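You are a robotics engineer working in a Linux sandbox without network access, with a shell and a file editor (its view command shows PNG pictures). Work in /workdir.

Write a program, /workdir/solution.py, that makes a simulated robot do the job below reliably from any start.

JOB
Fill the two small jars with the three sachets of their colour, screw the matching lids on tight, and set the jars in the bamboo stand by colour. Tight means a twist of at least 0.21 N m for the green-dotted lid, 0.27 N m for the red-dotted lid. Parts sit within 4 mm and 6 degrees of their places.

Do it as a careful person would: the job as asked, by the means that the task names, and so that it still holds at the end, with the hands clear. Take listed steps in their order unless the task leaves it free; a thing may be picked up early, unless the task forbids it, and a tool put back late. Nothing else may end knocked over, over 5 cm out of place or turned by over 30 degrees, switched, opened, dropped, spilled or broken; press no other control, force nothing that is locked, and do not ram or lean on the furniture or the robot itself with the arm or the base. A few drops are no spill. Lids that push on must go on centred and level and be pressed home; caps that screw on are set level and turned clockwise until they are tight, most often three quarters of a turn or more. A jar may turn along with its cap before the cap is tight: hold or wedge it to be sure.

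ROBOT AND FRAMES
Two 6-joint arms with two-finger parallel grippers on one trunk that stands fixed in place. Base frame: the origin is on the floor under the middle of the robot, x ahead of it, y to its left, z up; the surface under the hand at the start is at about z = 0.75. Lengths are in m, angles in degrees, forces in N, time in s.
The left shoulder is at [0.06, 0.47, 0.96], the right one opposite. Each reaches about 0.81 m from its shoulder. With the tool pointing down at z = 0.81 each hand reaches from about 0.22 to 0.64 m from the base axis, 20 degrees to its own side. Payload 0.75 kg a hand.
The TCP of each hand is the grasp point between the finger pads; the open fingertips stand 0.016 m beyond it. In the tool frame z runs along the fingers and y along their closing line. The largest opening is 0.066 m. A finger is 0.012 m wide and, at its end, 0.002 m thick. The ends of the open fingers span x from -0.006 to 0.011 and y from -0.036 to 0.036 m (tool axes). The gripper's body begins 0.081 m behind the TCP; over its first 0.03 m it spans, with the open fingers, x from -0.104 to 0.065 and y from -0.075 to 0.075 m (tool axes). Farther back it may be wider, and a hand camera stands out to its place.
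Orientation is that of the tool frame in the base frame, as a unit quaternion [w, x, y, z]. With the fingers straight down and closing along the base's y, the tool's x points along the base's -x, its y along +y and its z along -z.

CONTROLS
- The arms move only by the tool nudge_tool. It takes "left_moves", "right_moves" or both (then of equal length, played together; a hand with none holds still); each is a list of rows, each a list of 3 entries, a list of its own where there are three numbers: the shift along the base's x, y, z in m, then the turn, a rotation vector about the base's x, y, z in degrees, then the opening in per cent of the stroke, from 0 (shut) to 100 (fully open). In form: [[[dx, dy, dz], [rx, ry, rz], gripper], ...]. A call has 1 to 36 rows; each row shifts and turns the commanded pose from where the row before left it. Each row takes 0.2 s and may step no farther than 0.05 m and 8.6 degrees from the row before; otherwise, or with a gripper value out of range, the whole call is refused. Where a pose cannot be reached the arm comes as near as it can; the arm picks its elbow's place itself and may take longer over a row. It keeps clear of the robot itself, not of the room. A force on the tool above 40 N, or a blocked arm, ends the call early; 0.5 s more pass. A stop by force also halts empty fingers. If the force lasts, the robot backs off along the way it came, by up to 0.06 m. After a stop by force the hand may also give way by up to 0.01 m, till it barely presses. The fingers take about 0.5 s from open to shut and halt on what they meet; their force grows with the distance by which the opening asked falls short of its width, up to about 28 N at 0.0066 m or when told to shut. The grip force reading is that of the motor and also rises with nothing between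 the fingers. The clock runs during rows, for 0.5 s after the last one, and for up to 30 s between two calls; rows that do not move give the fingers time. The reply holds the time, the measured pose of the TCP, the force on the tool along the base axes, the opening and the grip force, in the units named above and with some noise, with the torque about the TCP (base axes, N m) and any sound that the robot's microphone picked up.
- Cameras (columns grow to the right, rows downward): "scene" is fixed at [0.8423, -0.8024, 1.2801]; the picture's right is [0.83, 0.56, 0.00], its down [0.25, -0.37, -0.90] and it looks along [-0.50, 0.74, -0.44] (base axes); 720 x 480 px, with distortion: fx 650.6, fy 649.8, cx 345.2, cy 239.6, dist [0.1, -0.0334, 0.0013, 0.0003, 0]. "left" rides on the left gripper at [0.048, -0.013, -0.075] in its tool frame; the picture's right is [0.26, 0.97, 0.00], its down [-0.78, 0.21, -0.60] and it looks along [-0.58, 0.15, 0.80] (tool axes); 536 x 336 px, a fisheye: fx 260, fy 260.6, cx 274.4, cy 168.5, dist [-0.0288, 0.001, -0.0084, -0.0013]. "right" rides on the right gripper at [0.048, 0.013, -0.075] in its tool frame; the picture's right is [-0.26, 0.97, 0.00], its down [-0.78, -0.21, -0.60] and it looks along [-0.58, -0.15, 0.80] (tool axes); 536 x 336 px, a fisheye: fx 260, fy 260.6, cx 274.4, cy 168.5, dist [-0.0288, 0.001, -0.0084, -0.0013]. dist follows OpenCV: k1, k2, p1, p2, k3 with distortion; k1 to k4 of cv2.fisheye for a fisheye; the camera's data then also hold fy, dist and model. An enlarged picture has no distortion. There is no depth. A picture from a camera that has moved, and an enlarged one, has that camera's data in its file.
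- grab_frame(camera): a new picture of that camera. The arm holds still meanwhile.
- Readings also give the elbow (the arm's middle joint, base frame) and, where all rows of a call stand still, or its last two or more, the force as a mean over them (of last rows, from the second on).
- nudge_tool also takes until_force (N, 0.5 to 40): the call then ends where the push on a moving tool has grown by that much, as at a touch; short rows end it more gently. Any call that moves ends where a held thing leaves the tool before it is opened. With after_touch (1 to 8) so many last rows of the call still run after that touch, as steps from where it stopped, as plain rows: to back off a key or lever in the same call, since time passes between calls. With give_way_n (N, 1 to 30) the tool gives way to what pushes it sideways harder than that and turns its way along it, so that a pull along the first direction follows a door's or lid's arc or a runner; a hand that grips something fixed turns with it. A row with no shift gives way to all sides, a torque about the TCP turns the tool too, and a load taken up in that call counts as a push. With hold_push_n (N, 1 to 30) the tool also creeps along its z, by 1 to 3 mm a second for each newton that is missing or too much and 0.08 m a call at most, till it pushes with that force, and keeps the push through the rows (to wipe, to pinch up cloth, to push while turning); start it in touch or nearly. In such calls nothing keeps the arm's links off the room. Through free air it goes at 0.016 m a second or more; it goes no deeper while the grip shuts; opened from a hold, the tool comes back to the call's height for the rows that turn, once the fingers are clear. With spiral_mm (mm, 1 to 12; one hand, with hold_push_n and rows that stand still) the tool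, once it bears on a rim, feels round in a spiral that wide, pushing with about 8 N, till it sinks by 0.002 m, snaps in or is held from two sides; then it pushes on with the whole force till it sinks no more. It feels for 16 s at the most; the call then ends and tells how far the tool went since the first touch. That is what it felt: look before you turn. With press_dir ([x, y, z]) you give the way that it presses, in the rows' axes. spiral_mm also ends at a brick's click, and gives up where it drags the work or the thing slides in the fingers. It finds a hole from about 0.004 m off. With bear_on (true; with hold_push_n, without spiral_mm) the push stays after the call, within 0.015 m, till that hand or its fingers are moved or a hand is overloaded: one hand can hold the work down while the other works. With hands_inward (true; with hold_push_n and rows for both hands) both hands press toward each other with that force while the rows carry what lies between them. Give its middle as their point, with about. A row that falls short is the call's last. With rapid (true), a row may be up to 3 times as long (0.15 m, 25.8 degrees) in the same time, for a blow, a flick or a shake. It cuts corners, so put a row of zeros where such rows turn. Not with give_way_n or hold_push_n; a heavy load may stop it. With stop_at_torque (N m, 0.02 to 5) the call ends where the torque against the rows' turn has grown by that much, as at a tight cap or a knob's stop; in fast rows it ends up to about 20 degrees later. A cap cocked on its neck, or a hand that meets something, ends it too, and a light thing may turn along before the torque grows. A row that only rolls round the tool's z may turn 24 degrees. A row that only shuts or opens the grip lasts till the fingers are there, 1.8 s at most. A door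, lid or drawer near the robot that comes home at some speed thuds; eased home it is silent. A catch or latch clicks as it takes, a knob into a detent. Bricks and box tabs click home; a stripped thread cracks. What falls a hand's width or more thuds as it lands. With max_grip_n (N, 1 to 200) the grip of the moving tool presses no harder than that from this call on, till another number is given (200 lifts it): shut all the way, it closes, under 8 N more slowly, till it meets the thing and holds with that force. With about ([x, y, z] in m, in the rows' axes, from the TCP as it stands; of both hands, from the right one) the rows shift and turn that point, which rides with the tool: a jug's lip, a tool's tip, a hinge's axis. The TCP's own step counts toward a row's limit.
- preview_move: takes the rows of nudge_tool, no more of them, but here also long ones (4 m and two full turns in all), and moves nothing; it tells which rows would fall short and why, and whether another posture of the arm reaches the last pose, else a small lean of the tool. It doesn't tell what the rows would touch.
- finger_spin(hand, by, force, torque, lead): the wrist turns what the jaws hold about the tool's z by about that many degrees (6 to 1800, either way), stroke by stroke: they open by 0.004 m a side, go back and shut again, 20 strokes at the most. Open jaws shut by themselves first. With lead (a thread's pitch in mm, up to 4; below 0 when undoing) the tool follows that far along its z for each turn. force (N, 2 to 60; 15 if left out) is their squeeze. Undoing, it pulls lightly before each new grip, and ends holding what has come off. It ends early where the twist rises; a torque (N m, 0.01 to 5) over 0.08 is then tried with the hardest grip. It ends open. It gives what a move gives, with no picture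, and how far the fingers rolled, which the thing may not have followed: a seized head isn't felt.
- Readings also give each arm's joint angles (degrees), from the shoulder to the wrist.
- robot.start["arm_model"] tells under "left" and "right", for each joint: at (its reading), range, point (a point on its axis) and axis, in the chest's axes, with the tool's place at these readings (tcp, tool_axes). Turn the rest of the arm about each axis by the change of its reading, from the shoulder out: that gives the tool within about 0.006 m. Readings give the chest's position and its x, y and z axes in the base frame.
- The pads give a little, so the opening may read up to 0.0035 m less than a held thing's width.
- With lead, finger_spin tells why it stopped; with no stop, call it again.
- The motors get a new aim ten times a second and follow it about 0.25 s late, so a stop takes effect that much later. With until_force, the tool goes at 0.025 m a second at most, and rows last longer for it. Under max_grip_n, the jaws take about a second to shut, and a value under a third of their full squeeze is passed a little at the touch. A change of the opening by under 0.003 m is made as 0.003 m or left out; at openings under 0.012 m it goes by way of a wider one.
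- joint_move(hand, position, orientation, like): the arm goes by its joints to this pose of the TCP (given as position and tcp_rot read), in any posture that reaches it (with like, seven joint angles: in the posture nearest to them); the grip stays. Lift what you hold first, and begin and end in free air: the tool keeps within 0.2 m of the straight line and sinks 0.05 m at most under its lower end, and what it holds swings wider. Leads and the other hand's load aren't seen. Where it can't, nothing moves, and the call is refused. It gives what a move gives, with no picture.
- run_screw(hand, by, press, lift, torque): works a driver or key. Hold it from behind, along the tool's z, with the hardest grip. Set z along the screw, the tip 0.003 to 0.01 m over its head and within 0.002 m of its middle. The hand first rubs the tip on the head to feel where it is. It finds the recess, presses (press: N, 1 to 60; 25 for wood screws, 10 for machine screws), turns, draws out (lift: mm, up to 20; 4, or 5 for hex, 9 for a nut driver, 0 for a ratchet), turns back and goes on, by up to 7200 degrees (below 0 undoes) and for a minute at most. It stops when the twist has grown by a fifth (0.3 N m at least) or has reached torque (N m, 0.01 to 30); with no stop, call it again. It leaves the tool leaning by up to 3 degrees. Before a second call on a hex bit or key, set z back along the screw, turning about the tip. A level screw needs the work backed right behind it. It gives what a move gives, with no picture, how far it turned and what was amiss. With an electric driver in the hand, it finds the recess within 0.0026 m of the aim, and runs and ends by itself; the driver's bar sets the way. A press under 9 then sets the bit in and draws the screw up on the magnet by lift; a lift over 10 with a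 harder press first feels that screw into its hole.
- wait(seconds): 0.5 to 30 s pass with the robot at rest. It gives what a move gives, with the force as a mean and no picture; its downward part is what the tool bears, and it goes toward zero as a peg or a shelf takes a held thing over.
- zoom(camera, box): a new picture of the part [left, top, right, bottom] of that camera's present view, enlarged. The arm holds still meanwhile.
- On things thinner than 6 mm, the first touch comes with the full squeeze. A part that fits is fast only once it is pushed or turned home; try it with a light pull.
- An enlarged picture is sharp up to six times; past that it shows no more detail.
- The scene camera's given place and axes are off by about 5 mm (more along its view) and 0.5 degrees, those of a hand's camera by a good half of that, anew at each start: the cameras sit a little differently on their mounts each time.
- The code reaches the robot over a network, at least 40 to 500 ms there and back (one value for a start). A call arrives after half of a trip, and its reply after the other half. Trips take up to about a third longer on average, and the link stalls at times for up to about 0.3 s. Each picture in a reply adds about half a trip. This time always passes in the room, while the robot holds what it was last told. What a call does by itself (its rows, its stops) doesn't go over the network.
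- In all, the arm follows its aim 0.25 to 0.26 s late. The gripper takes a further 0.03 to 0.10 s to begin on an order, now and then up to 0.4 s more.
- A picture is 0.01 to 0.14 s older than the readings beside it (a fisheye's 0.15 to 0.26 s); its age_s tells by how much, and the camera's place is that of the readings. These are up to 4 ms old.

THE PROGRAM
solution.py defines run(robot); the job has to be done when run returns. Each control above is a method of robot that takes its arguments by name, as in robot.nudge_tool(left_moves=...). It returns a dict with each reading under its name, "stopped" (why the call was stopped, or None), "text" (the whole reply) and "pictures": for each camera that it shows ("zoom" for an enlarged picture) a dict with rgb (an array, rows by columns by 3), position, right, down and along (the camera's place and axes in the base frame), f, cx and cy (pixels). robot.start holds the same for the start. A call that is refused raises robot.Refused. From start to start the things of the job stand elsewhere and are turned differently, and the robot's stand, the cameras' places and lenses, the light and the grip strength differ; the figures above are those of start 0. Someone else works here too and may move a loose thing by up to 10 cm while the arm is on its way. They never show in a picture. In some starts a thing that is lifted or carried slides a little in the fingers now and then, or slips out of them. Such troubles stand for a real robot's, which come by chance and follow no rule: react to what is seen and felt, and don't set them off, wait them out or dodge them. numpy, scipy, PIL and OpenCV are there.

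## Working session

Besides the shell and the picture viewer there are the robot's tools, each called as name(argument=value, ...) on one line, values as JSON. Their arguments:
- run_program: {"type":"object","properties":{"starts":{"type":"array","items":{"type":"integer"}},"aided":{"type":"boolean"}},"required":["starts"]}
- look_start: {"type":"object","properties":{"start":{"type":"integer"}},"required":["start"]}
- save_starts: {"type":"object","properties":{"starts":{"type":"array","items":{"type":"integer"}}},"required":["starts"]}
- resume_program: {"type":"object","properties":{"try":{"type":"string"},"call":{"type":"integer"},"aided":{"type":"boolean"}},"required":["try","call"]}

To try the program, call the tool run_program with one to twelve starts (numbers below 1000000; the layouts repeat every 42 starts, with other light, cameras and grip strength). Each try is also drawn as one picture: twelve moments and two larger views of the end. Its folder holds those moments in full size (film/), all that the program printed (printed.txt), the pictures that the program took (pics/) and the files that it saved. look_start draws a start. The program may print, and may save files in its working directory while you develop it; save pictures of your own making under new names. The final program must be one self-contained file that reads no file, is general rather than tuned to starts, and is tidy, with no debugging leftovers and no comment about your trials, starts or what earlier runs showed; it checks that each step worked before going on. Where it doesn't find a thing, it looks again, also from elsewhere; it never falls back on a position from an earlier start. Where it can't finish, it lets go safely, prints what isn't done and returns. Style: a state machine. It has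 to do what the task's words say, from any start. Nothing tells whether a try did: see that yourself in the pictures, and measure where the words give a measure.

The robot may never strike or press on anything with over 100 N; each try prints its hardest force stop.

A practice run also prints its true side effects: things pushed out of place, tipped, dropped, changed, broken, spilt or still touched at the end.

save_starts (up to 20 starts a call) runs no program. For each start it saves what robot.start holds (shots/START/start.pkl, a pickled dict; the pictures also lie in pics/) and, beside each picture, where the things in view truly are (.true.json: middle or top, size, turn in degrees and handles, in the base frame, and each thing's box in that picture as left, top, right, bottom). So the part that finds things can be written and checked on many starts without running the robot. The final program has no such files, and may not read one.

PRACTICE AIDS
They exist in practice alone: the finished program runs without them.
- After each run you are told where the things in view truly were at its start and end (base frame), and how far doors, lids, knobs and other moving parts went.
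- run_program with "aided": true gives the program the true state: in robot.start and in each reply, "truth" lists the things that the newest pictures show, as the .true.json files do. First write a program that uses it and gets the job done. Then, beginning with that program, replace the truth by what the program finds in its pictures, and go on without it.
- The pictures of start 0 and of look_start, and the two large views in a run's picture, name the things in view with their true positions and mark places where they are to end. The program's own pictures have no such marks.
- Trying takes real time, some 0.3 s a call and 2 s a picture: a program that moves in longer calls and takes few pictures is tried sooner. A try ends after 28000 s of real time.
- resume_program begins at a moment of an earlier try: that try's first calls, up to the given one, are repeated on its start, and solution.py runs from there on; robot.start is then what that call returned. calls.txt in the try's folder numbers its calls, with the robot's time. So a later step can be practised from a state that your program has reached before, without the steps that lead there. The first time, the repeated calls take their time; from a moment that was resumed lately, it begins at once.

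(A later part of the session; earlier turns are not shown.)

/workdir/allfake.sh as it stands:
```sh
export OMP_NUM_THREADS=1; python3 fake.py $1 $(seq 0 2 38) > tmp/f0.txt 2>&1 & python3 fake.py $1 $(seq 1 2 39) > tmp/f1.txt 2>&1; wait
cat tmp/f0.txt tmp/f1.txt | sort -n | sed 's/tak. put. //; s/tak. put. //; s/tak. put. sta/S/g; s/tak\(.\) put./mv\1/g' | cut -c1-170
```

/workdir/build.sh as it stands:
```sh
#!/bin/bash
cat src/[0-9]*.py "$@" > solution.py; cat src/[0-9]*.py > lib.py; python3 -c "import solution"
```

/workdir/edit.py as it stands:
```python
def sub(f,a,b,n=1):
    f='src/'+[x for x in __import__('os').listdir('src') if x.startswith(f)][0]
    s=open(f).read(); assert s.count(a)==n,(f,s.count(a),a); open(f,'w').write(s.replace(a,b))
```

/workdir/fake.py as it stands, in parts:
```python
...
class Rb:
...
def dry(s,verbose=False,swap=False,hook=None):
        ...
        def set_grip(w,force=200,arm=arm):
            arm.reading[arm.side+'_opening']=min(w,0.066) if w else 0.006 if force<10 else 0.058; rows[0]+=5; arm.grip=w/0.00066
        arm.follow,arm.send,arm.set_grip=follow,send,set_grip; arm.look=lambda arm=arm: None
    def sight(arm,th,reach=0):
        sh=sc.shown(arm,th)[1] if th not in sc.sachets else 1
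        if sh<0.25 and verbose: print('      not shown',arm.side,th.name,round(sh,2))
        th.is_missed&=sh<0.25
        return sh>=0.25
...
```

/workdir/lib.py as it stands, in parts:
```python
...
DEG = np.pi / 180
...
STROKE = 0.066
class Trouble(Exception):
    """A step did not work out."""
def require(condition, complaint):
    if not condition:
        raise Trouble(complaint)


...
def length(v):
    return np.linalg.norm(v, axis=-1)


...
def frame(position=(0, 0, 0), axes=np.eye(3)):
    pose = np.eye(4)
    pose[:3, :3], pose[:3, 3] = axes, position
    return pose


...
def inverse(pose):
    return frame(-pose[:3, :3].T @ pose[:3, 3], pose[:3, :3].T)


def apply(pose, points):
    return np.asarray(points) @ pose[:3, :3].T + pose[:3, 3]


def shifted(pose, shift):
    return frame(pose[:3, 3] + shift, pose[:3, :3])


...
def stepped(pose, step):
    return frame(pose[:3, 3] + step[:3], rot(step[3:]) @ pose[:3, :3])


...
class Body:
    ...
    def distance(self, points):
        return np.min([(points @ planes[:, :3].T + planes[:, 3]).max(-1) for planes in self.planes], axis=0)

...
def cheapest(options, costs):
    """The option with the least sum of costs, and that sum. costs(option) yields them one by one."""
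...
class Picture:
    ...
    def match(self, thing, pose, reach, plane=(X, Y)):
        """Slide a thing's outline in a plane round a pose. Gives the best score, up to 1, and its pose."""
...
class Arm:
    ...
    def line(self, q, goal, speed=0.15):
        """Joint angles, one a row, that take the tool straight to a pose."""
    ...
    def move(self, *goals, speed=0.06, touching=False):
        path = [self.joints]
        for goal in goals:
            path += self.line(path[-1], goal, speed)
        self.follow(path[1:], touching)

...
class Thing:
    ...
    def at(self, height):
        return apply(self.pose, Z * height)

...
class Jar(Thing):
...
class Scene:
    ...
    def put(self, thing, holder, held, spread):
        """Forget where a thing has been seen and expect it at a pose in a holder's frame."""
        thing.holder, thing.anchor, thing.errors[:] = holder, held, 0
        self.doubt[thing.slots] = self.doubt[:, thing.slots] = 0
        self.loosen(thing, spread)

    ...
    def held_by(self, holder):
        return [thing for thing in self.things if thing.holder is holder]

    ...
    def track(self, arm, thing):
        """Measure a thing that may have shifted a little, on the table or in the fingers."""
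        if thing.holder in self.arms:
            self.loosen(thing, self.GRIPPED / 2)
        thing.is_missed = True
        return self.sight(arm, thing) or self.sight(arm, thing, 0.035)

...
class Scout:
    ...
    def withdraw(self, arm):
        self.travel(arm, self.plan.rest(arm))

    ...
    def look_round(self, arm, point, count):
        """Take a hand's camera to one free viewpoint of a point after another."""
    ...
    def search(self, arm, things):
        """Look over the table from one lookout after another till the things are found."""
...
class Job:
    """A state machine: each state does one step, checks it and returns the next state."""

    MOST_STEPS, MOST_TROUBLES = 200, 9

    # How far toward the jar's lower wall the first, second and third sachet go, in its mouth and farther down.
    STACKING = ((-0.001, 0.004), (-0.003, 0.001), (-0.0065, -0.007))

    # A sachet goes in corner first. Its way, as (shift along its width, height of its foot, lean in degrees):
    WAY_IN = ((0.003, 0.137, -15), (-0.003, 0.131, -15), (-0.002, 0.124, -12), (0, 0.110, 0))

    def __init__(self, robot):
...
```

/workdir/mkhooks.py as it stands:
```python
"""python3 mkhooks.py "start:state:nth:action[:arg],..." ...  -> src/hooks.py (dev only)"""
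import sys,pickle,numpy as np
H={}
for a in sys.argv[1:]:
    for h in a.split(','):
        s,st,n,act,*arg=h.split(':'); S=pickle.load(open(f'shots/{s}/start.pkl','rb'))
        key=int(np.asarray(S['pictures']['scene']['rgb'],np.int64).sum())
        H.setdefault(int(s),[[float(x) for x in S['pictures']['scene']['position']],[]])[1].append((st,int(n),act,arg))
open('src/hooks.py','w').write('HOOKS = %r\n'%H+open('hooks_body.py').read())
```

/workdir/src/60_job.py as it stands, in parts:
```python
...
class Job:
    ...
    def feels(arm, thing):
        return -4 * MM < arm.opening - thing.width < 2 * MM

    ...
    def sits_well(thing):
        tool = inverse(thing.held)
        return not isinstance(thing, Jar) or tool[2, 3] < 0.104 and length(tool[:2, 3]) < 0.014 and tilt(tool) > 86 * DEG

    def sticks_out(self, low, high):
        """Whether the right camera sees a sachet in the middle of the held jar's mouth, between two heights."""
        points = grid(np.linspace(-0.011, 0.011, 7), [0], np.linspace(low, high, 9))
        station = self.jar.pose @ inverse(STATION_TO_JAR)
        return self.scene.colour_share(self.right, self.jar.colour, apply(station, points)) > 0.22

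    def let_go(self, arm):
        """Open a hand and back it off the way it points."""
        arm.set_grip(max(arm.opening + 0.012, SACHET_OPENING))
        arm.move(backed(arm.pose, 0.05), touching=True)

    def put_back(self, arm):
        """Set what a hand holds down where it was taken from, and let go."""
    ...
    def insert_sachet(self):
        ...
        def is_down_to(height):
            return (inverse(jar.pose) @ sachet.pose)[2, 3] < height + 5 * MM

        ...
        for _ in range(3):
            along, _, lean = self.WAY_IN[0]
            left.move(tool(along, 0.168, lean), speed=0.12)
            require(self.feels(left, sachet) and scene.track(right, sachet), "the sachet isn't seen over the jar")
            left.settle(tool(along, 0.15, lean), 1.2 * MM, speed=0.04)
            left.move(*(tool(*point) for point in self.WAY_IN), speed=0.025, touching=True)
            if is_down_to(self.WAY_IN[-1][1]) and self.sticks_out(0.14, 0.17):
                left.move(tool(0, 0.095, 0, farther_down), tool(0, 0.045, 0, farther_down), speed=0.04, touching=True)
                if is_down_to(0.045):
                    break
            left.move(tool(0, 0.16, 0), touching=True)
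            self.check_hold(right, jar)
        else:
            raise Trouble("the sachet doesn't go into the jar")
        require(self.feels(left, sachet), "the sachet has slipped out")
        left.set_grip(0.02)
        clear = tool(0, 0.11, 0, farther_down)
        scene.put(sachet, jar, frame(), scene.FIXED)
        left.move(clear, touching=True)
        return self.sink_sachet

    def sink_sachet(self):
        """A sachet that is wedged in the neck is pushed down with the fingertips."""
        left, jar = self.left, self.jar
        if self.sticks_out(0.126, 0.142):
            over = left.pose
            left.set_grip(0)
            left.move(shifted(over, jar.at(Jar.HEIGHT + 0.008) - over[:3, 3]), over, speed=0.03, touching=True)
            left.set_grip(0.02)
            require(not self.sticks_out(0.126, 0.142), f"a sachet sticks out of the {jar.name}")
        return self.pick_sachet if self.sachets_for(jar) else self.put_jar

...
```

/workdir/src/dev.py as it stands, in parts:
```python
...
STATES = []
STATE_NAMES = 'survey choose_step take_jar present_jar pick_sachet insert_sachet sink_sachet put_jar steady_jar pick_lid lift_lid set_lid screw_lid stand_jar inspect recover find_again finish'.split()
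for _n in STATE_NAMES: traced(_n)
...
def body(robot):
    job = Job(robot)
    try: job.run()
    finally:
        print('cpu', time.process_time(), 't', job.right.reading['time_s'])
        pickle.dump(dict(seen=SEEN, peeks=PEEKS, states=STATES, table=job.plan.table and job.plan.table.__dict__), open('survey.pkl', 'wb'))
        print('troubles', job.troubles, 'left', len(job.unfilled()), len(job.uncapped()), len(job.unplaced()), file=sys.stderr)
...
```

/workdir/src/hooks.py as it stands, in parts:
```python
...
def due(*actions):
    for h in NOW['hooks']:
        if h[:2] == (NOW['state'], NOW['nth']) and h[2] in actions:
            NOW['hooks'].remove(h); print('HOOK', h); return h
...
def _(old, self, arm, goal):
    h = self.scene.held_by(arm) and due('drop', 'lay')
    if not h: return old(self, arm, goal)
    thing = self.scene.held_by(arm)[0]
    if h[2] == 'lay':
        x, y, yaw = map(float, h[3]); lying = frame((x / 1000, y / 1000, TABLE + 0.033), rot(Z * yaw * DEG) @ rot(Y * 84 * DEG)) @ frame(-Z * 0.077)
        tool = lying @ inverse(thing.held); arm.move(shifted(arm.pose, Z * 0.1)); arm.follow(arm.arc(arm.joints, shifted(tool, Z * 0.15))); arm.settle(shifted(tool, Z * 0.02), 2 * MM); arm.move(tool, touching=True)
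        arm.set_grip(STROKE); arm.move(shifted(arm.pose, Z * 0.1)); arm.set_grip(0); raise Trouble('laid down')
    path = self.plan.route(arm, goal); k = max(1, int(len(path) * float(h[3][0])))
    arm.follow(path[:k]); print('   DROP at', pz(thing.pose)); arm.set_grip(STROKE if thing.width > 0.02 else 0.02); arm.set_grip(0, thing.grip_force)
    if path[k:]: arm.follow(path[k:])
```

View /workdir/tmp/m.png

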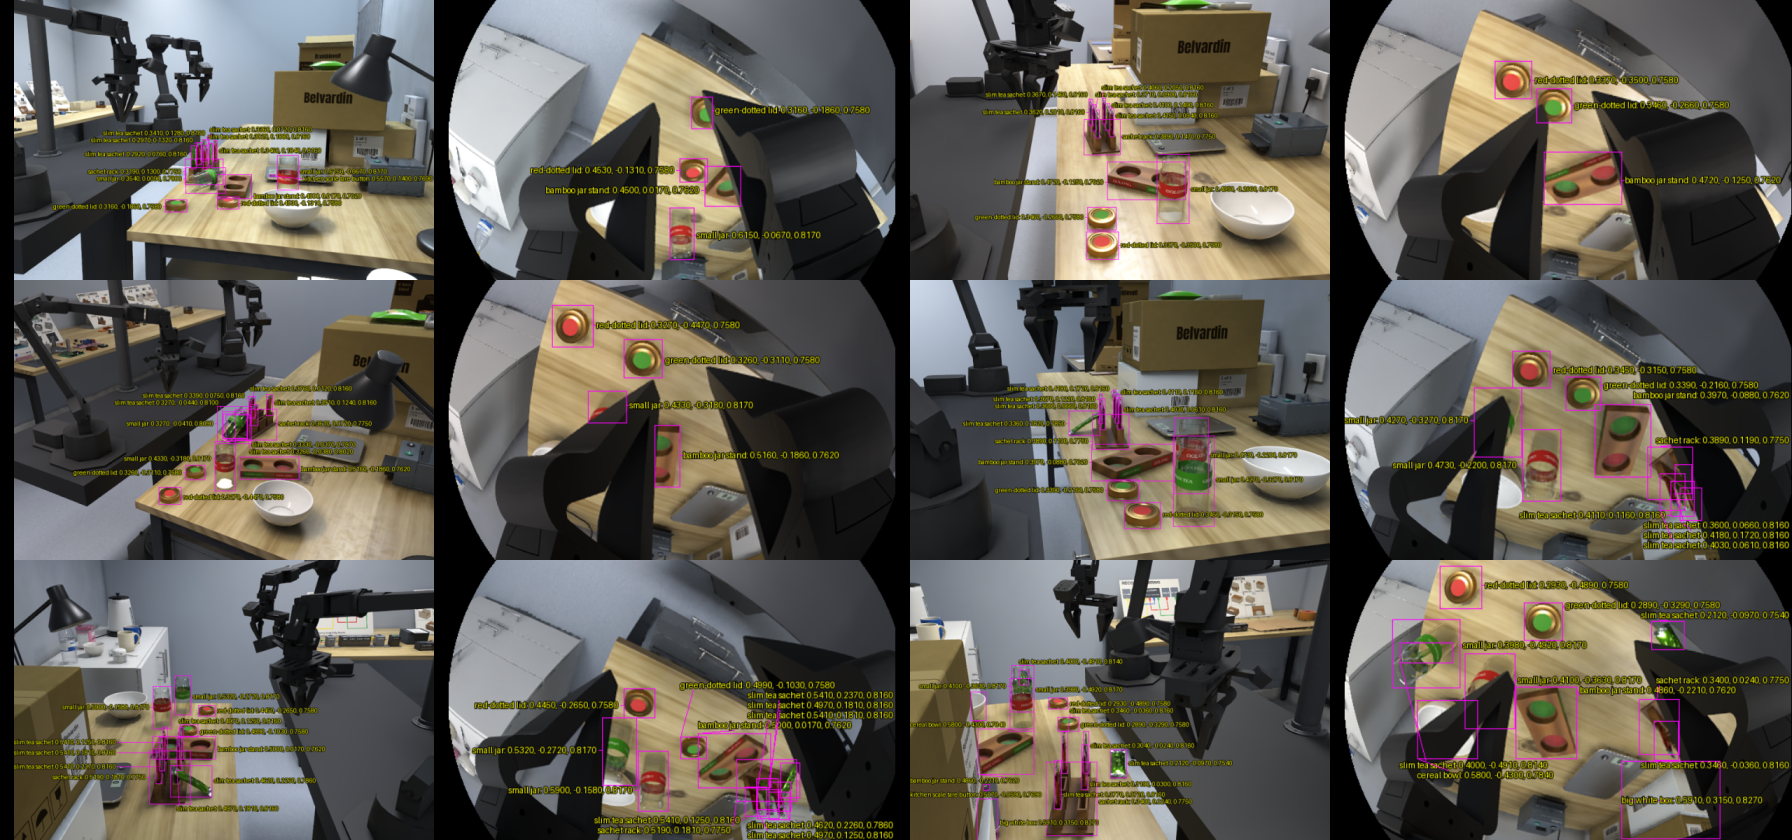

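```bash
cd /workdir && grep -n -B9 -A3 "put_jar: the red jar has slipped" runs/021_start15/out.txt | sed 's/  */ /g' | cut -c1-150; grep "TRUE small" runs/021_start15/out.txt | head -2; echo; grep -E -B8 -m1 "^[a-z_]+: " runs/021_start18/out.txt | sed 's/  */ /g' | cut -c1-150;  grep "TRUE small" runs/021_start18/out.txt | head -2; echo;  grep -E -B6 -m1 "^[a-z_]+: " runs/020_start4/out.txt | sed 's/  */ /g' | cut -c1-150; grep -E "^#[0-9]+ take_jar" runs/020_start4/out.txt runs/021_start15/out.txt runs/021_start18/out.txt
```

```text
202- #370 settle r 7 calls [0.6 0.5 1.2] [-0. -0.4 -0.1] q [ 44. 36. 143. -33. -84. 1.]
203- #371 settle r 1 calls [ 0. -0.5 0.4] [-0.1 0. -0.1] q [ 48. 38. 135. -29. -78. 4.]
204- #373 touch r [-0.9 -2.4 -3.6] [-0.3 0.3 -0.2] F [1.6, 1.1, -6.3]
205- #374 sight r red jar OK cov 0.62 odd 0.6 saw [0.8 1.3 1. ] now [315.9 -84.1 21.9] y71 t0.5 ERR [ 5.1 -1.6 -0.1] tilt 0/0.5
206-#374 choose_step red jar t 634 open 66.0 57.2
207-#374 put_jar red jar t 634 open 66.0 57.2
208- #376 sight r red jar OK cov 0.61 odd 0.2 saw [ 0.6 -0.2 -0.2] now [315.8 -84.3 21.9] y71 t0.3 ERR [ 5. -1.6 -0.1] tilt 0/0.3
209- #378 sight r red jar NO cov 0.00 odd -1.0 saw [10. 4.7 1.7] now [ 506.5 -186.7 49.2] y26 t4.1 ERR [ 9.5 -1.4 47. ] tilt 5/4.1
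210- #379 sight r red jar NO cov 0.17 odd -1.0 saw [ 7.3 -9.8 -23.9] now [ 506.5 -186.7 49.2] y26 t4.1 ERR [ 9.5 -1.3 47. ] tilt 5/4.1
211:put_jar: the red jar has slipped out
212- TRUE bamboo jar stand [533. 0. 12.] -27.0 0
213- TRUE small jar [ 540. -277. 67.] 51.0 0
214- TRUE slim tea sachet [ 553. -273. 65.] 107.0 88
      TRUE small jar [ 540. -277.   67.] 51.0 0
      TRUE small jar [ 493. -188.   69.] 98.0 5

 #82 settle l 0 calls [ 0.7 -0.4 -0. ] [ 0. -0.2 -0.1] q [-27. 10. 113. -37. 43. 72.]
 #84 settle l 2 calls [-0.6 -0.1 -0.2] [-0.1 0.2 -0. ] q [-27. 15. 116. -42. 38. 79.]
 #86 touch l [-0.5 -0.6 0.1] [ 0.1 -0.1 -0.3] F [0.0, 0.4, -2.1]
#86 insert_sachet green jar t 151 open 6.0 56.7
 #88 sight r green jar OK cov 0.83 odd 0.2 saw [-0.1 0.3 0.3] now [310.9 -62.4 34.3] y72 t23.5 ERR [-5. 2.1 0.7] tilt 23/23.5
 #89 sight l green jar NO cov 0.00 odd -1.0 saw [ -2.8 -3. -10.6] now [310.9 -62.4 34.3] y72 t23.5 ERR [-5. 2.1 0.7] tilt 23/23.5
 #91 sight r sachet NO cov 0.25 odd -1.0 saw [-6.4 6.1 1.1] now [353.9 -15.5 190.9] y-34 t28.0 ERR [14.2 6.4 0.9] tilt 64/28.0
 #92 sight r sachet NO cov 0.49 odd -1.0 saw [-5.6 18.1 23.1] now [353.9 -15.5 190.9] y-34 t28.0 ERR [14.2 6.4 0.9] tilt 64/28.0
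insert_sachet: the sachet isn't seen over the jar
      TRUE small jar [333. -44.  95.] 79.0 23
      TRUE small jar [ 461. -201.   67.] 53.0 0

 #441 sight r red jar OK cov 0.77 odd 1.1 saw [0.2 0.5 1. ] now [ 481. -269.2 0.1] y19 t0.0 ERR [-2. -4.2 0.1] tilt 0/0.0
 #442 settle r 1 calls [-0.2 0.5 -0.8] [-0. 0.1 0.2] q [ 26. 38. 145. 0. -88. 3.]
 #448 settle r 6 calls [-0.3 -0.1 -0.9] [-0.1 0.1 -0.1] q [ 26. 39. 136. 1. -80. 3.]
 #450 touch r [ 0.3 -0.5 -0.2] [ 0.1 0. -0.1] F [0.2, 1.6, 0.3]
 #451 sight r red jar NO cov 0.31 odd -1.0 saw [ -0.8 0.6 -12.7] now [ 481.5 -269.4 25.3] y26 t0.0 ERR [-1.5 -3.4 25.3] tilt 0/0.0
 #452 sight r red jar OK cov 0.76 odd 2.0 saw [ -1.1 -0.2 -24.6] now [ 480.5 -269.5 0.7] y26 t0.2 ERR [-2.3 -3.5 0.7] tilt 0/0.2
take_jar: the red jar has slid in the fingers
runs/020_start4/out.txt:#67 take_jar green jar t 66 open 65.9 65.9
runs/020_start4/out.txt:#156 take_jar red jar t 262 open 19.9 65.9
runs/020_start4/out.txt:#313 take_jar red jar t 558 open 65.9 65.9
runs/020_start4/out.txt:#334 take_jar green jar t 612 open 65.9 65.9
runs/020_start4/out.txt:#434 take_jar red jar t 786 open 65.9 65.9
runs/020_start4/out.txt:#469 take_jar red jar t 853 open 65.9 65.9
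runs/020_start4/out.txt:#496 take_jar green jar t 904 open 65.9 65.9
runs/021_start15/out.txt:#68 take_jar green jar t 59 open 66.0 66.0
runs/021_start15/out.txt:#166 take_jar red jar t 265 open 19.8 66.0
runs/021_start15/out.txt:#358 take_jar red jar t 589 open 66.0 66.0
runs/021_start15/out.txt:#397 take_jar green jar t 664 open 66.0 66.0
runs/021_start15/out.txt:#496 take_jar red jar t 824 open 66.0 66.0
runs/021_start15/out.txt:#540 take_jar green jar t 905 open 66.0 66.0
runs/021_start15/out.txt:#558 take_jar green jar t 945 open 66.0 66.0
runs/021_start15/out.txt:#573 take_jar green jar t 976 open 66.0 66.0
runs/021_start15/out.txt:#586 take_jar green jar t 996 open 66.0 66.0
runs/021_start15/out.txt:#600 take_jar green jar t 1026 open 66.0 66.0
runs/021_start15/out.txt:#613 take_jar green jar t 1047 open 66.0 66.0
runs/021_start18/out.txt:#64 take_jar green jar t 88 open 66.0 66.0
runs/021_start18/out.txt:#112 take_jar green jar t 205 open 6.0 66.0
runs/021_start18/out.txt:#152 take_jar green jar t 297 open 6.0 66.0
runs/021_start18/out.txt:#191 take_jar green jar t 386 open 6.0 66.0
```

```bash
cd /workdir && grep -nE "^[a-z_]+: |^#[0-9]+ [a-z_]+ |TRUE small" runs/021_start18/out.txt | sed 's/  */ /g' | cut -c1-110 | sed -n '1,60p' | grep -v "choose_step\|find_again t"; cat > an76.py <<'E'
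# in-hand jumps of held things (truth relative to the hand between consecutive pictures while the grip stays shut)
import sys,glob,pickle,numpy as np,re
for run in sorted(sum((glob.glob('runs/%s_*'%a) for a in sys.argv[1:]),[])):
    out=[]; state=''
    for l in open(run+'/out.txt'):
        m=re.match(r'#\d+ (\w+)',l)
        if m: state=m[1]
        m=re.search(r'#(\d+) sight r (.*?) OK cov .* odd ([\d.]+) saw \[(.*?)\] now \[(.*?)\]',l)
        if m and float(m[5].split()[2])>8 and state!='screw_lid' and state!='inspect':
            d=np.array(m[4].split(),float); lim=6 if 'sachet' in m[2] else 3.5
            if np.linalg.norm(d)>lim: out.append('#%s %s %s %s'%(m[1],state,m[2].split()[-1],np.round(d).astype(int)))
    if out: print(run[5:],out[:6])
E
python3 an76.py 023 025
```

```text
1:#0 survey t 0 open 66.0 66.0
41:#64 take_jar green jar t 88 open 66.0 66.0
48:#76 present_jar green jar t 120 open 66.0 56.9
50:#78 pick_sachet green jar t 129 open 66.0 56.7
55:#86 insert_sachet green jar t 151 open 6.0 56.7
60:insert_sachet: the sachet isn't seen over the jar
62: TRUE small jar [333. -44. 95.] 79.0 23
66: TRUE small jar [ 461. -201. 67.] 53.0 0
73:#93 recover green jar t 160 open 6.0 56.7
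75:#94 find_again green jar t 160 open 6.0 56.7
80: TRUE small jar [ 438. -334. 67.] 48.0 0
84: TRUE small jar [ 461. -201. 67.] 53.0 0
91:#100 recover green jar t 183 open 6.0 66.0
92:#100 find_again green jar t 183 open 6.0 66.0
100:#112 take_jar green jar t 205 open 6.0 66.0
107:#123 present_jar green jar t 231 open 6.0 56.7
109:#125 pick_sachet green jar t 240 open 6.0 56.7
110:#125 insert_sachet green jar t 240 open 6.0 56.7
115:insert_sachet: the sachet isn't seen over the jar
117: TRUE small jar [333. -42. 93.] 79.0 24
121: TRUE small jar [ 461. -201. 67.] 53.0 0
128:#132 recover green jar t 249 open 6.0 56.7
130:#133 find_again green jar t 249 open 6.0 56.7
135: TRUE small jar [ 438. -334. 67.] 48.0 0
139: TRUE small jar [ 461. -201. 67.] 53.0 0
146:#140 recover green jar t 274 open 6.0 66.0
147:#140 find_again green jar t 274 open 6.0 66.0
155:#152 take_jar green jar t 297 open 6.0 66.0
162:#163 present_jar green jar t 322 open 6.0 56.7
164:#165 pick_sachet green jar t 331 open 6.0 56.4
165:#165 insert_sachet green jar t 331 open 6.0 56.4
170:insert_sachet: the sachet isn't seen over the jar
172: TRUE small jar [332. -42. 93.] 81.0 23
176: TRUE small jar [ 461. -201. 67.] 53.0 0
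183:#172 recover green jar t 340 open 6.0 56.4
185:#173 find_again green jar t 340 open 6.0 56.4
190: TRUE small jar [ 439. -334. 67.] 50.0 0
194: TRUE small jar [ 461. -201. 67.] 53.0 0
201:#179 recover green jar t 363 open 6.0 66.0
202:#179 find_again green jar t 363 open 6.0 66.0
210:#191 take_jar green jar t 386 open 6.0 66.0
217:#204 present_jar green jar t 414 open 6.0 56.7
218:present_jar: the right arm was stopped: stopped in row 10 (right hand): the held thing left the tool; the 
220: TRUE small jar [ 518. -265. 29.] 140.0 90
224: TRUE small jar [ 460. -201. 67.] 53.0 0
231:#206 recover green jar t 418 open 6.0 0.0
233:#208 find_again green jar t 424 open 6.0 23.9
244:find_again: the green jar isn't found
246: TRUE small jar [ 498. -248. 29.] -40.0 90
250: TRUE small jar [ 460. -201. 67.] 53.0 0
257:#232 recover green jar t 463 open 6.0 23.9
258:#232 find_again green jar t 463 open 6.0 23.9
023_start15 ['#102 insert_sachet sachet [-2 -2 -6]', '#169 put_jar jar [-3 -2  0]', '#253 insert_sachet sachet [  0  -6 -10]', '#331 pick_lid lid [-2 -2  2]']
023_start24 ['#93 insert_sachet sachet [-3  4  4]']
023_start25 ['#81 present_jar jar [ 1  5 -5]', '#149 put_jar jar [ 4  0 -2]']
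023_start27 ['#545 stand_jar jar [-6 -6  1]', '#557 stand_jar jar [ 7  5 -1]']
025_start28 ['#90 present_jar jar [ -3   1 -10]', '#263 put_jar jar [-2 -5  3]', '#265 put_jar jar [1 5 0]']
025_start31 ['#97 insert_sachet sachet [ -6  -8 -22]']
025_start33 ['#247 put_jar jar [ 2 24 -8]', '#372 put_jar jar [ 4  1 -7]', '#538 stand_jar jar [-8 -1  1]']
025_start34 ['#385 put_jar jar [ 0  2 -4]']
025_start38 ['#102 insert_sachet sachet [ 0 -4 -7]', '#161 put_jar jar [ 1  1 -4]', '#466 stand_jar jar [-1  0 -4]']
025_start39 ['#178 present_jar jar [ 0  3 -2]', '#473 stand_jar jar [-9  0  2]', '#479 stand_jar jar [10  0 -1]']
```

```bash
cd /workdir && cat > tmp/e1.py <<'E'
from edit import sub
sub('50','''        def rows(height, across, detour):
            path = [arm.joints]
            over_start, over_goal = (shifted(pose, Z * max(0, height - pose[2, 3])) for pose in (start, goal))
            path += arm.line(path[-1], over_start) if height > start[2, 3] else []
''','''        def lean(tool):
            return sum((np.cross(Z, (tool @ jar.held)[:3, 2]) for jar in jars), np.zeros(3))

        def rows(height, across, detour, righting):
            path = [arm.joints]
            over_start, over_goal = (stepped(pose, np.r_[Z * max(0, height - pose[2, 3]), -righting * lean(pose)])
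                                     for pose in (start, goal))
            path += arm.line(path[-1], over_start) if righting or height > start[2, 3] else []
''')
sub('50','(arm.line(path[-1], goal) if height > goal[2, 3] else []))','(arm.line(path[-1], goal) if righting or height > goal[2, 3] else []))')
sub('50','''            path = rows(*option)
''','''            yield 4 * (is_leaning - option[3])
            path = rows(*option)
''')
sub('50','''        best, _ = cheapest(options, costs)
        require(best, f"the {arm.side} arm has no free way")''','''        is_leaning = int(max(length(lean(start)), length(lean(goal))) > 8 * DEG)
        best, _ = cheapest([(*option, righting) for option in options for righting in range(is_leaning + 1)], costs)
        require(best, f"the {arm.side} arm has no free way")''')
sub('50','(0.035, 0.07, 0.15)','(0.028, 0.06, 0.15)')
sub('55','''    def finds_in_pocket(''','''    def finds_in_hand(self, arm, thing):
        """Measure a thing that a hand still feels. If it has slid out of that hand's view, the other hand looks."""
        scene, (other,) = self.scene, set(self.scene.arms) - {arm}
        if scene.track(arm, thing):
            return True
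        scene.put(thing, arm, thing.held @ frame(-Z * 0.03 * isinstance(thing, Jar)), scene.GRIPPED * 4)
        return any(scene.track(other, thing) for _ in self.look_round(other, thing.at(thing.eye_level), 3))

    def finds_in_pocket(''')
sub('60','thing is self.sachet or scene.track(arm, thing) and self.sits_well(thing)','thing is self.sachet or self.scout.finds_in_hand(arm, thing) and self.sits_well(thing)')
sub('60','''            if not (is_held_well and self.is_surveyed):
                self.put_back(arm)
''','''            if not (is_held_well and self.is_surveyed):
                self.put_back(arm)
                self.scout.withdraw(arm)
''')
E
PYTHONPATH=. python3 tmp/e1.py && ./build.sh src/dev.py && sed -n '/def recover/,/def finish/p' src/60_job.py
```

```text
    def recover(self):
        """See what the hands still hold. After several troubles put it down and calibrate the arms anew."""
        scene = self.scene
        self.is_surveyed &= self.troubles % 5 > 0
        for arm in scene.arms:
            is_held_well = False
            for thing in scene.held_by(arm):
                if abs(arm.opening / thing.width - 0.9) > 0.3:
                    scene.put_down(thing, thing.pose)
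                    thing.is_missed = True
                else:
                    is_held_well = thing is self.sachet or self.scout.finds_in_hand(arm, thing) and self.sits_well(thing)
            if not (is_held_well and self.is_surveyed):
                self.put_back(arm)
                self.scout.withdraw(arm)
        if not scene.held_by(self.right):
            for thing in scene.loose:
                thing.is_missed = not thing.holder
        return self.find_again if self.is_surveyed else self.survey

    def find_again(self):
        """Search with the empty hands for whatever has been missed."""
        scene = self.scene
        self.scout.withdraw(self.left)
        for arm in (self.right, self.left):
            missed = [thing for thing in scene.loose if thing.is_missed and not thing.holder]
            if missed and not scene.held_by(arm):
                self.scout.search(arm, missed)
                self.scout.withdraw(arm)
        for thing in scene.loose:
            if thing.is_missed and not thing.holder:
                require(scene.held_by(self.right), f"the {thing.name} isn't found")
                self.put_back(self.right)
                return self.recover
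        for sachet in scene.sachets:
            if not sachet.holder:
                require(self.scout.finds_in_pocket(self.left, sachet), "a sachet is lost")
        return self.choose_step

    def finish(self):
```

```bash
cd /workdir && cat > tmp/e1.py <<'E'
from edit import sub
sub('60','''                self.put_back(arm)
                self.scout.withdraw(arm)
''','''                self.put_back(arm)
''')
sub('60','''                if is_down_to(0.045):
                    break
''','''                if is_down_to(0.045):
                    return self.release_sachet
''')
s=open('src/60_job.py').read()
a=s.index('        else:\n            raise Trouble("the sachet doesn\'t go into'); b=s.index('        if self.sticks_out(0.126')
s=s[:a]+'''        raise Trouble("the sachet doesn't go into the jar")

    def release_sachet(self):
        """Let go of a sachet in the jar. If it is wedged in the neck, push it down with the fingertips."""
        left, jar = self.left, self.jar
        left.set_grip(0.02)
        self.leave_jar()
        self.scene.put(self.sachet, jar, frame(), self.scene.FIXED)
'''+s[b:]
open('src/60_job.py','w').write(s)
sub('60','''    def let_go(self, arm):''','''    def leave_jar(self, height=0.22):
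        """Draw the left hand back along the jar's axis."""
        rise = height - (inverse(self.jar.pose) @ self.left.pose)[2, 3]
        self.left.move(shifted(self.left.pose, self.jar.pose[:3, 2] * max(rise, 0)), touching=True)

    def let_go(self, arm):''')
sub('60','''        self.is_surveyed &= self.troubles % 5 > 0
''','''        self.is_surveyed &= self.troubles % 5 > 0
        for sachet in scene.held_by(self.left):
            if Jar.body.distance(apply(inverse(self.jar.pose), sachet.at(0.006))) < 0:
                if not self.feels(self.left, sachet):
                    return self.release_sachet
                self.leave_jar(0.27)
''')
s=open('src/dev.py').read().replace('sink_sachet','release_sachet'); open('src/dev.py','w').write(s)
E
PYTHONPATH=. python3 tmp/e1.py && ./build.sh src/dev.py && sed -n '/def insert_sachet/,/def put_jar/p' src/60_job.py; sed -i 's/def sight(arm,th,reach=0):/def sight(arm,th,reach=0,extra=0):/' fake.py; bash allfake.sh - 
```

```text
    def insert_sachet(self):
        left, right, jar, sachet, scene = self.left, self.right, self.jar, self.sachet, self.scene
        in_mouth, farther_down = self.STACKING[3 - len(self.sachets_for(jar))]

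        def tool(along, height, lean, aside=in_mouth):
            foot = frame((along, aside, height), rot(Y * lean * DEG))
            return jar.pose @ inverse(STATION_TO_JAR) @ foot @ inverse(sachet.held)

        def is_down_to(height):
            return (inverse(jar.pose) @ sachet.pose)[2, 3] < height + 5 * MM

        self.scout.travel(left, tool(self.plan.jar_view(inverse(sachet.held))[0], 0.165, 0))
        require(self.feels(left, sachet), "the sachet has slipped out")
        self.check_hold(right, jar)
        scene.sight(left, jar)
        for _ in range(3):
            along, _, lean = self.WAY_IN[0]
            left.move(tool(along, 0.168, lean), speed=0.12)
            require(self.feels(left, sachet) and scene.track(right, sachet), "the sachet isn't seen over the jar")
            left.settle(tool(along, 0.15, lean), 1.2 * MM, speed=0.04)
            left.move(*(tool(*point) for point in self.WAY_IN), speed=0.025, touching=True)
            if is_down_to(self.WAY_IN[-1][1]) and self.sticks_out(0.14, 0.17):
                left.move(tool(0, 0.095, 0, farther_down), tool(0, 0.045, 0, farther_down), speed=0.04, touching=True)
                if is_down_to(0.045):
                    return self.release_sachet
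            left.move(tool(0, 0.16, 0), touching=True)
            self.check_hold(right, jar)
        raise Trouble("the sachet doesn't go into the jar")

    def release_sachet(self):
        """Let go of a sachet in the jar. If it is wedged in the neck, push it down with the fingertips."""
        left, jar = self.left, self.jar
        left.set_grip(0.02)
        self.leave_jar()
        self.scene.put(self.sachet, jar, frame(), self.scene.FIXED)
        if self.sticks_out(0.126, 0.142):
            over = left.pose
            left.set_grip(0)
            left.move(shifted(over, jar.at(Jar.HEIGHT + 0.008) - over[:3, 3]), over, speed=0.03, touching=True)
            left.set_grip(0.02)
            require(not self.sticks_out(0.126, 0.142), f"a sachet sticks out of the {jar.name}")
        return self.pick_sachet if self.sachets_for(jar) else self.put_jar

    def put_jar(self):
Still running in the background as job /tmp/bash_jobs.1000/144522ab9a99 (pid 9353).
```

```bash
tail -41 /tmp/bash_jobs.1000/144522ab9a99/stdout | sed 's/cpu.*slowest//; s/sim [0-9]* //'
```

```text
    def put_jar(self):
0 done steR mvR mvG steG SR SG  2.7 carry 3.2 hi 0.30 {}
1 done steR mvR mvG steG SR SG  13.8 carry 2.8 hi 0.37 {}
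2 done steR mvR mvG steG SG SR  12.1 carry 3.1 hi 0.00 {}
3 done steR mvG steG SR SG  11.6 carry 2.7 hi 0.00 {}
4 done steR mvR mvG steG SR SG  7.4 carry 2.8 hi 0.00 {}
5 done steR mvR mvG steG SG SR  2.3 carry 2.8 hi 0.00 {}
6 done steR mvG steG SR SG  8.9 carry 2.7 hi 0.44 {}
7 done steR mvR mvG steG SR SG  4.9 carry 2.9 hi 0.41 {}
8 done steR mvG steG SG SR  2.5 carry 2.3 hi 0.00 {}
9 done steR mvR mvG steG SR SG  13.4 carry 2.9 hi 0.63 {}
10 done steR mvR mvG steG SR SG  5.7 carry 3.2 hi 0.59 {}
11 done steR mvR mvG steG SG SR  8.3 carry 2.9 hi 0.00 {}
12 done steR mvR mvG steG SG SR  3.0 carry 3.2 hi 0.00 {}
13 done steR mvR mvG steG SR SG  14.8 carry 2.6 hi 0.00 {}
14 done steR mvR mvG steG SG SR  10.6 carry 2.7 hi 0.00 {}
15 done steR mvR mvG steG SR SG  12.3 carry 2.6 hi 0.00 {}
16 done steG mvR steR SG SR  4.3 carry 2.3 hi 0.00 {}
17 done steR mvR mvG steG SG SR  7.7 carry 2.8 hi 0.00 {}
18 done steR mvG steG SG SR  5.0 carry 2.2 hi 0.00 {}
19 done steR mvR mvG steG SG SR  7.0 carry 3.3 hi 0.00 {}
20 done steR mvR mvG steG SR SG  13.1 carry 2.6 hi 0.00 {}
21 done steR mvR mvG steG SR SG  15.2 carry 2.8 hi 0.49 {}
22 done steR mvR mvG steG SR SG  8.7 carry 2.9 hi 0.00 {}
23 done steR mvR mvG steG SG SR  6.3 carry 2.9 hi 0.00 {}
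24 done steR mvR mvG steG SG SR  13.5 carry 3.0 hi 0.00 {}
25 done steR mvR mvG steG SR SG  8.9 carry 3.1 hi 0.00 {}
26 done steR mvR mvG steG SG SR  3.9 carry 3.3 hi 0.00 {'bowl': (11, 'take_jar', 'right')}
27 done steR mvR mvG steG SG SR  3.8 carry 3.1 hi 0.00 {'box': (8, 'pick_sachet', 'left')}
28 done steR mvR mvG steG SG SR  10.3 carry 3.5 hi 0.90 {}
29 done steR mvR mvG steG SR SG  7.0 carry 3.3 hi 1.06 {}
30 done steR mvR mvG steG SG SR  8.8 carry 3.0 hi 0.00 {}
31 done steR mvR mvG steG SG SR  5.5 carry 3.2 hi 0.45 {}
32 done steR mvR mvG steG SG SR  4.6 carry 3.2 hi 0.00 {}
33 done steR mvR mvG steG SR SG  7.2 carry 2.9 hi 0.00 {}
34 done steR mvR mvG steG SR SG  5.9 carry 2.6 hi 0.00 {}
35 done steR mvR mvG steG SG SR  6.8 carry 3.1 hi 0.00 {}
36 done steR mvR mvG steG SG SR  3.3 carry 3.1 hi 0.00 {}
37 done steR mvG steG SR SG  7.1 carry 2.6 hi 0.42 {}
38 done steR mvR mvG steG SG SR  14.9 carry 2.9 hi 0.00 {}
39 done steR mvG steG SG SR  3.6 carry 2.9 hi 0.00 {'bowl': (10, 'stand_jar', 'right')}
```

```bash
cd /workdir && python3 - <<'E'
from edit import sub
sub('60','MOST_TROUBLES = 200, 9','MOST_TROUBLES = 200, 14')
s=open('hooks_body.py').read()
s=s.replace("due('drop', 'lay')","due('drop', 'lay', 'slip')").replace("arm.set_grip(STROKE if thing.width > 0.02 else 0.02)","arm.set_grip(thing.width + 0.003 if h[2] == 'slip' else STROKE if thing.width > 0.02 else 0.02)")
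open('hooks_body.py','w').write(s)
E
python3 mkhooks.py 1:present_jar:1:slip:0.5,1:pick_sachet:2:shift:rack:40:30:15 2:present_jar:1:slip:0.93,2:pick_lid:1:shift:lid:-40:50 3:put_jar:1:slip:0.01,3:stand_jar:1:shift:stand:40:40:20 4:stand_jar:1:slip:0.95,4:take_jar:1:shift:jar:50:-40 5:stand_jar:2:slip:0.6,5:steady_jar:1:shift:jar:-30:-50 6:put_jar:3:slip:0.5,6:take_jar:2:shift:jar:0:-25 8:set_lid:1:slip:0.15,8:pick_sachet:4:shift:rack:-10:20:5 9:set_lid:2:slip:0.97,9:take_jar:3:shift:jar:-20:-70 && ./build.sh src/dev.py src/hooks.py
```

```text
(no output)
```

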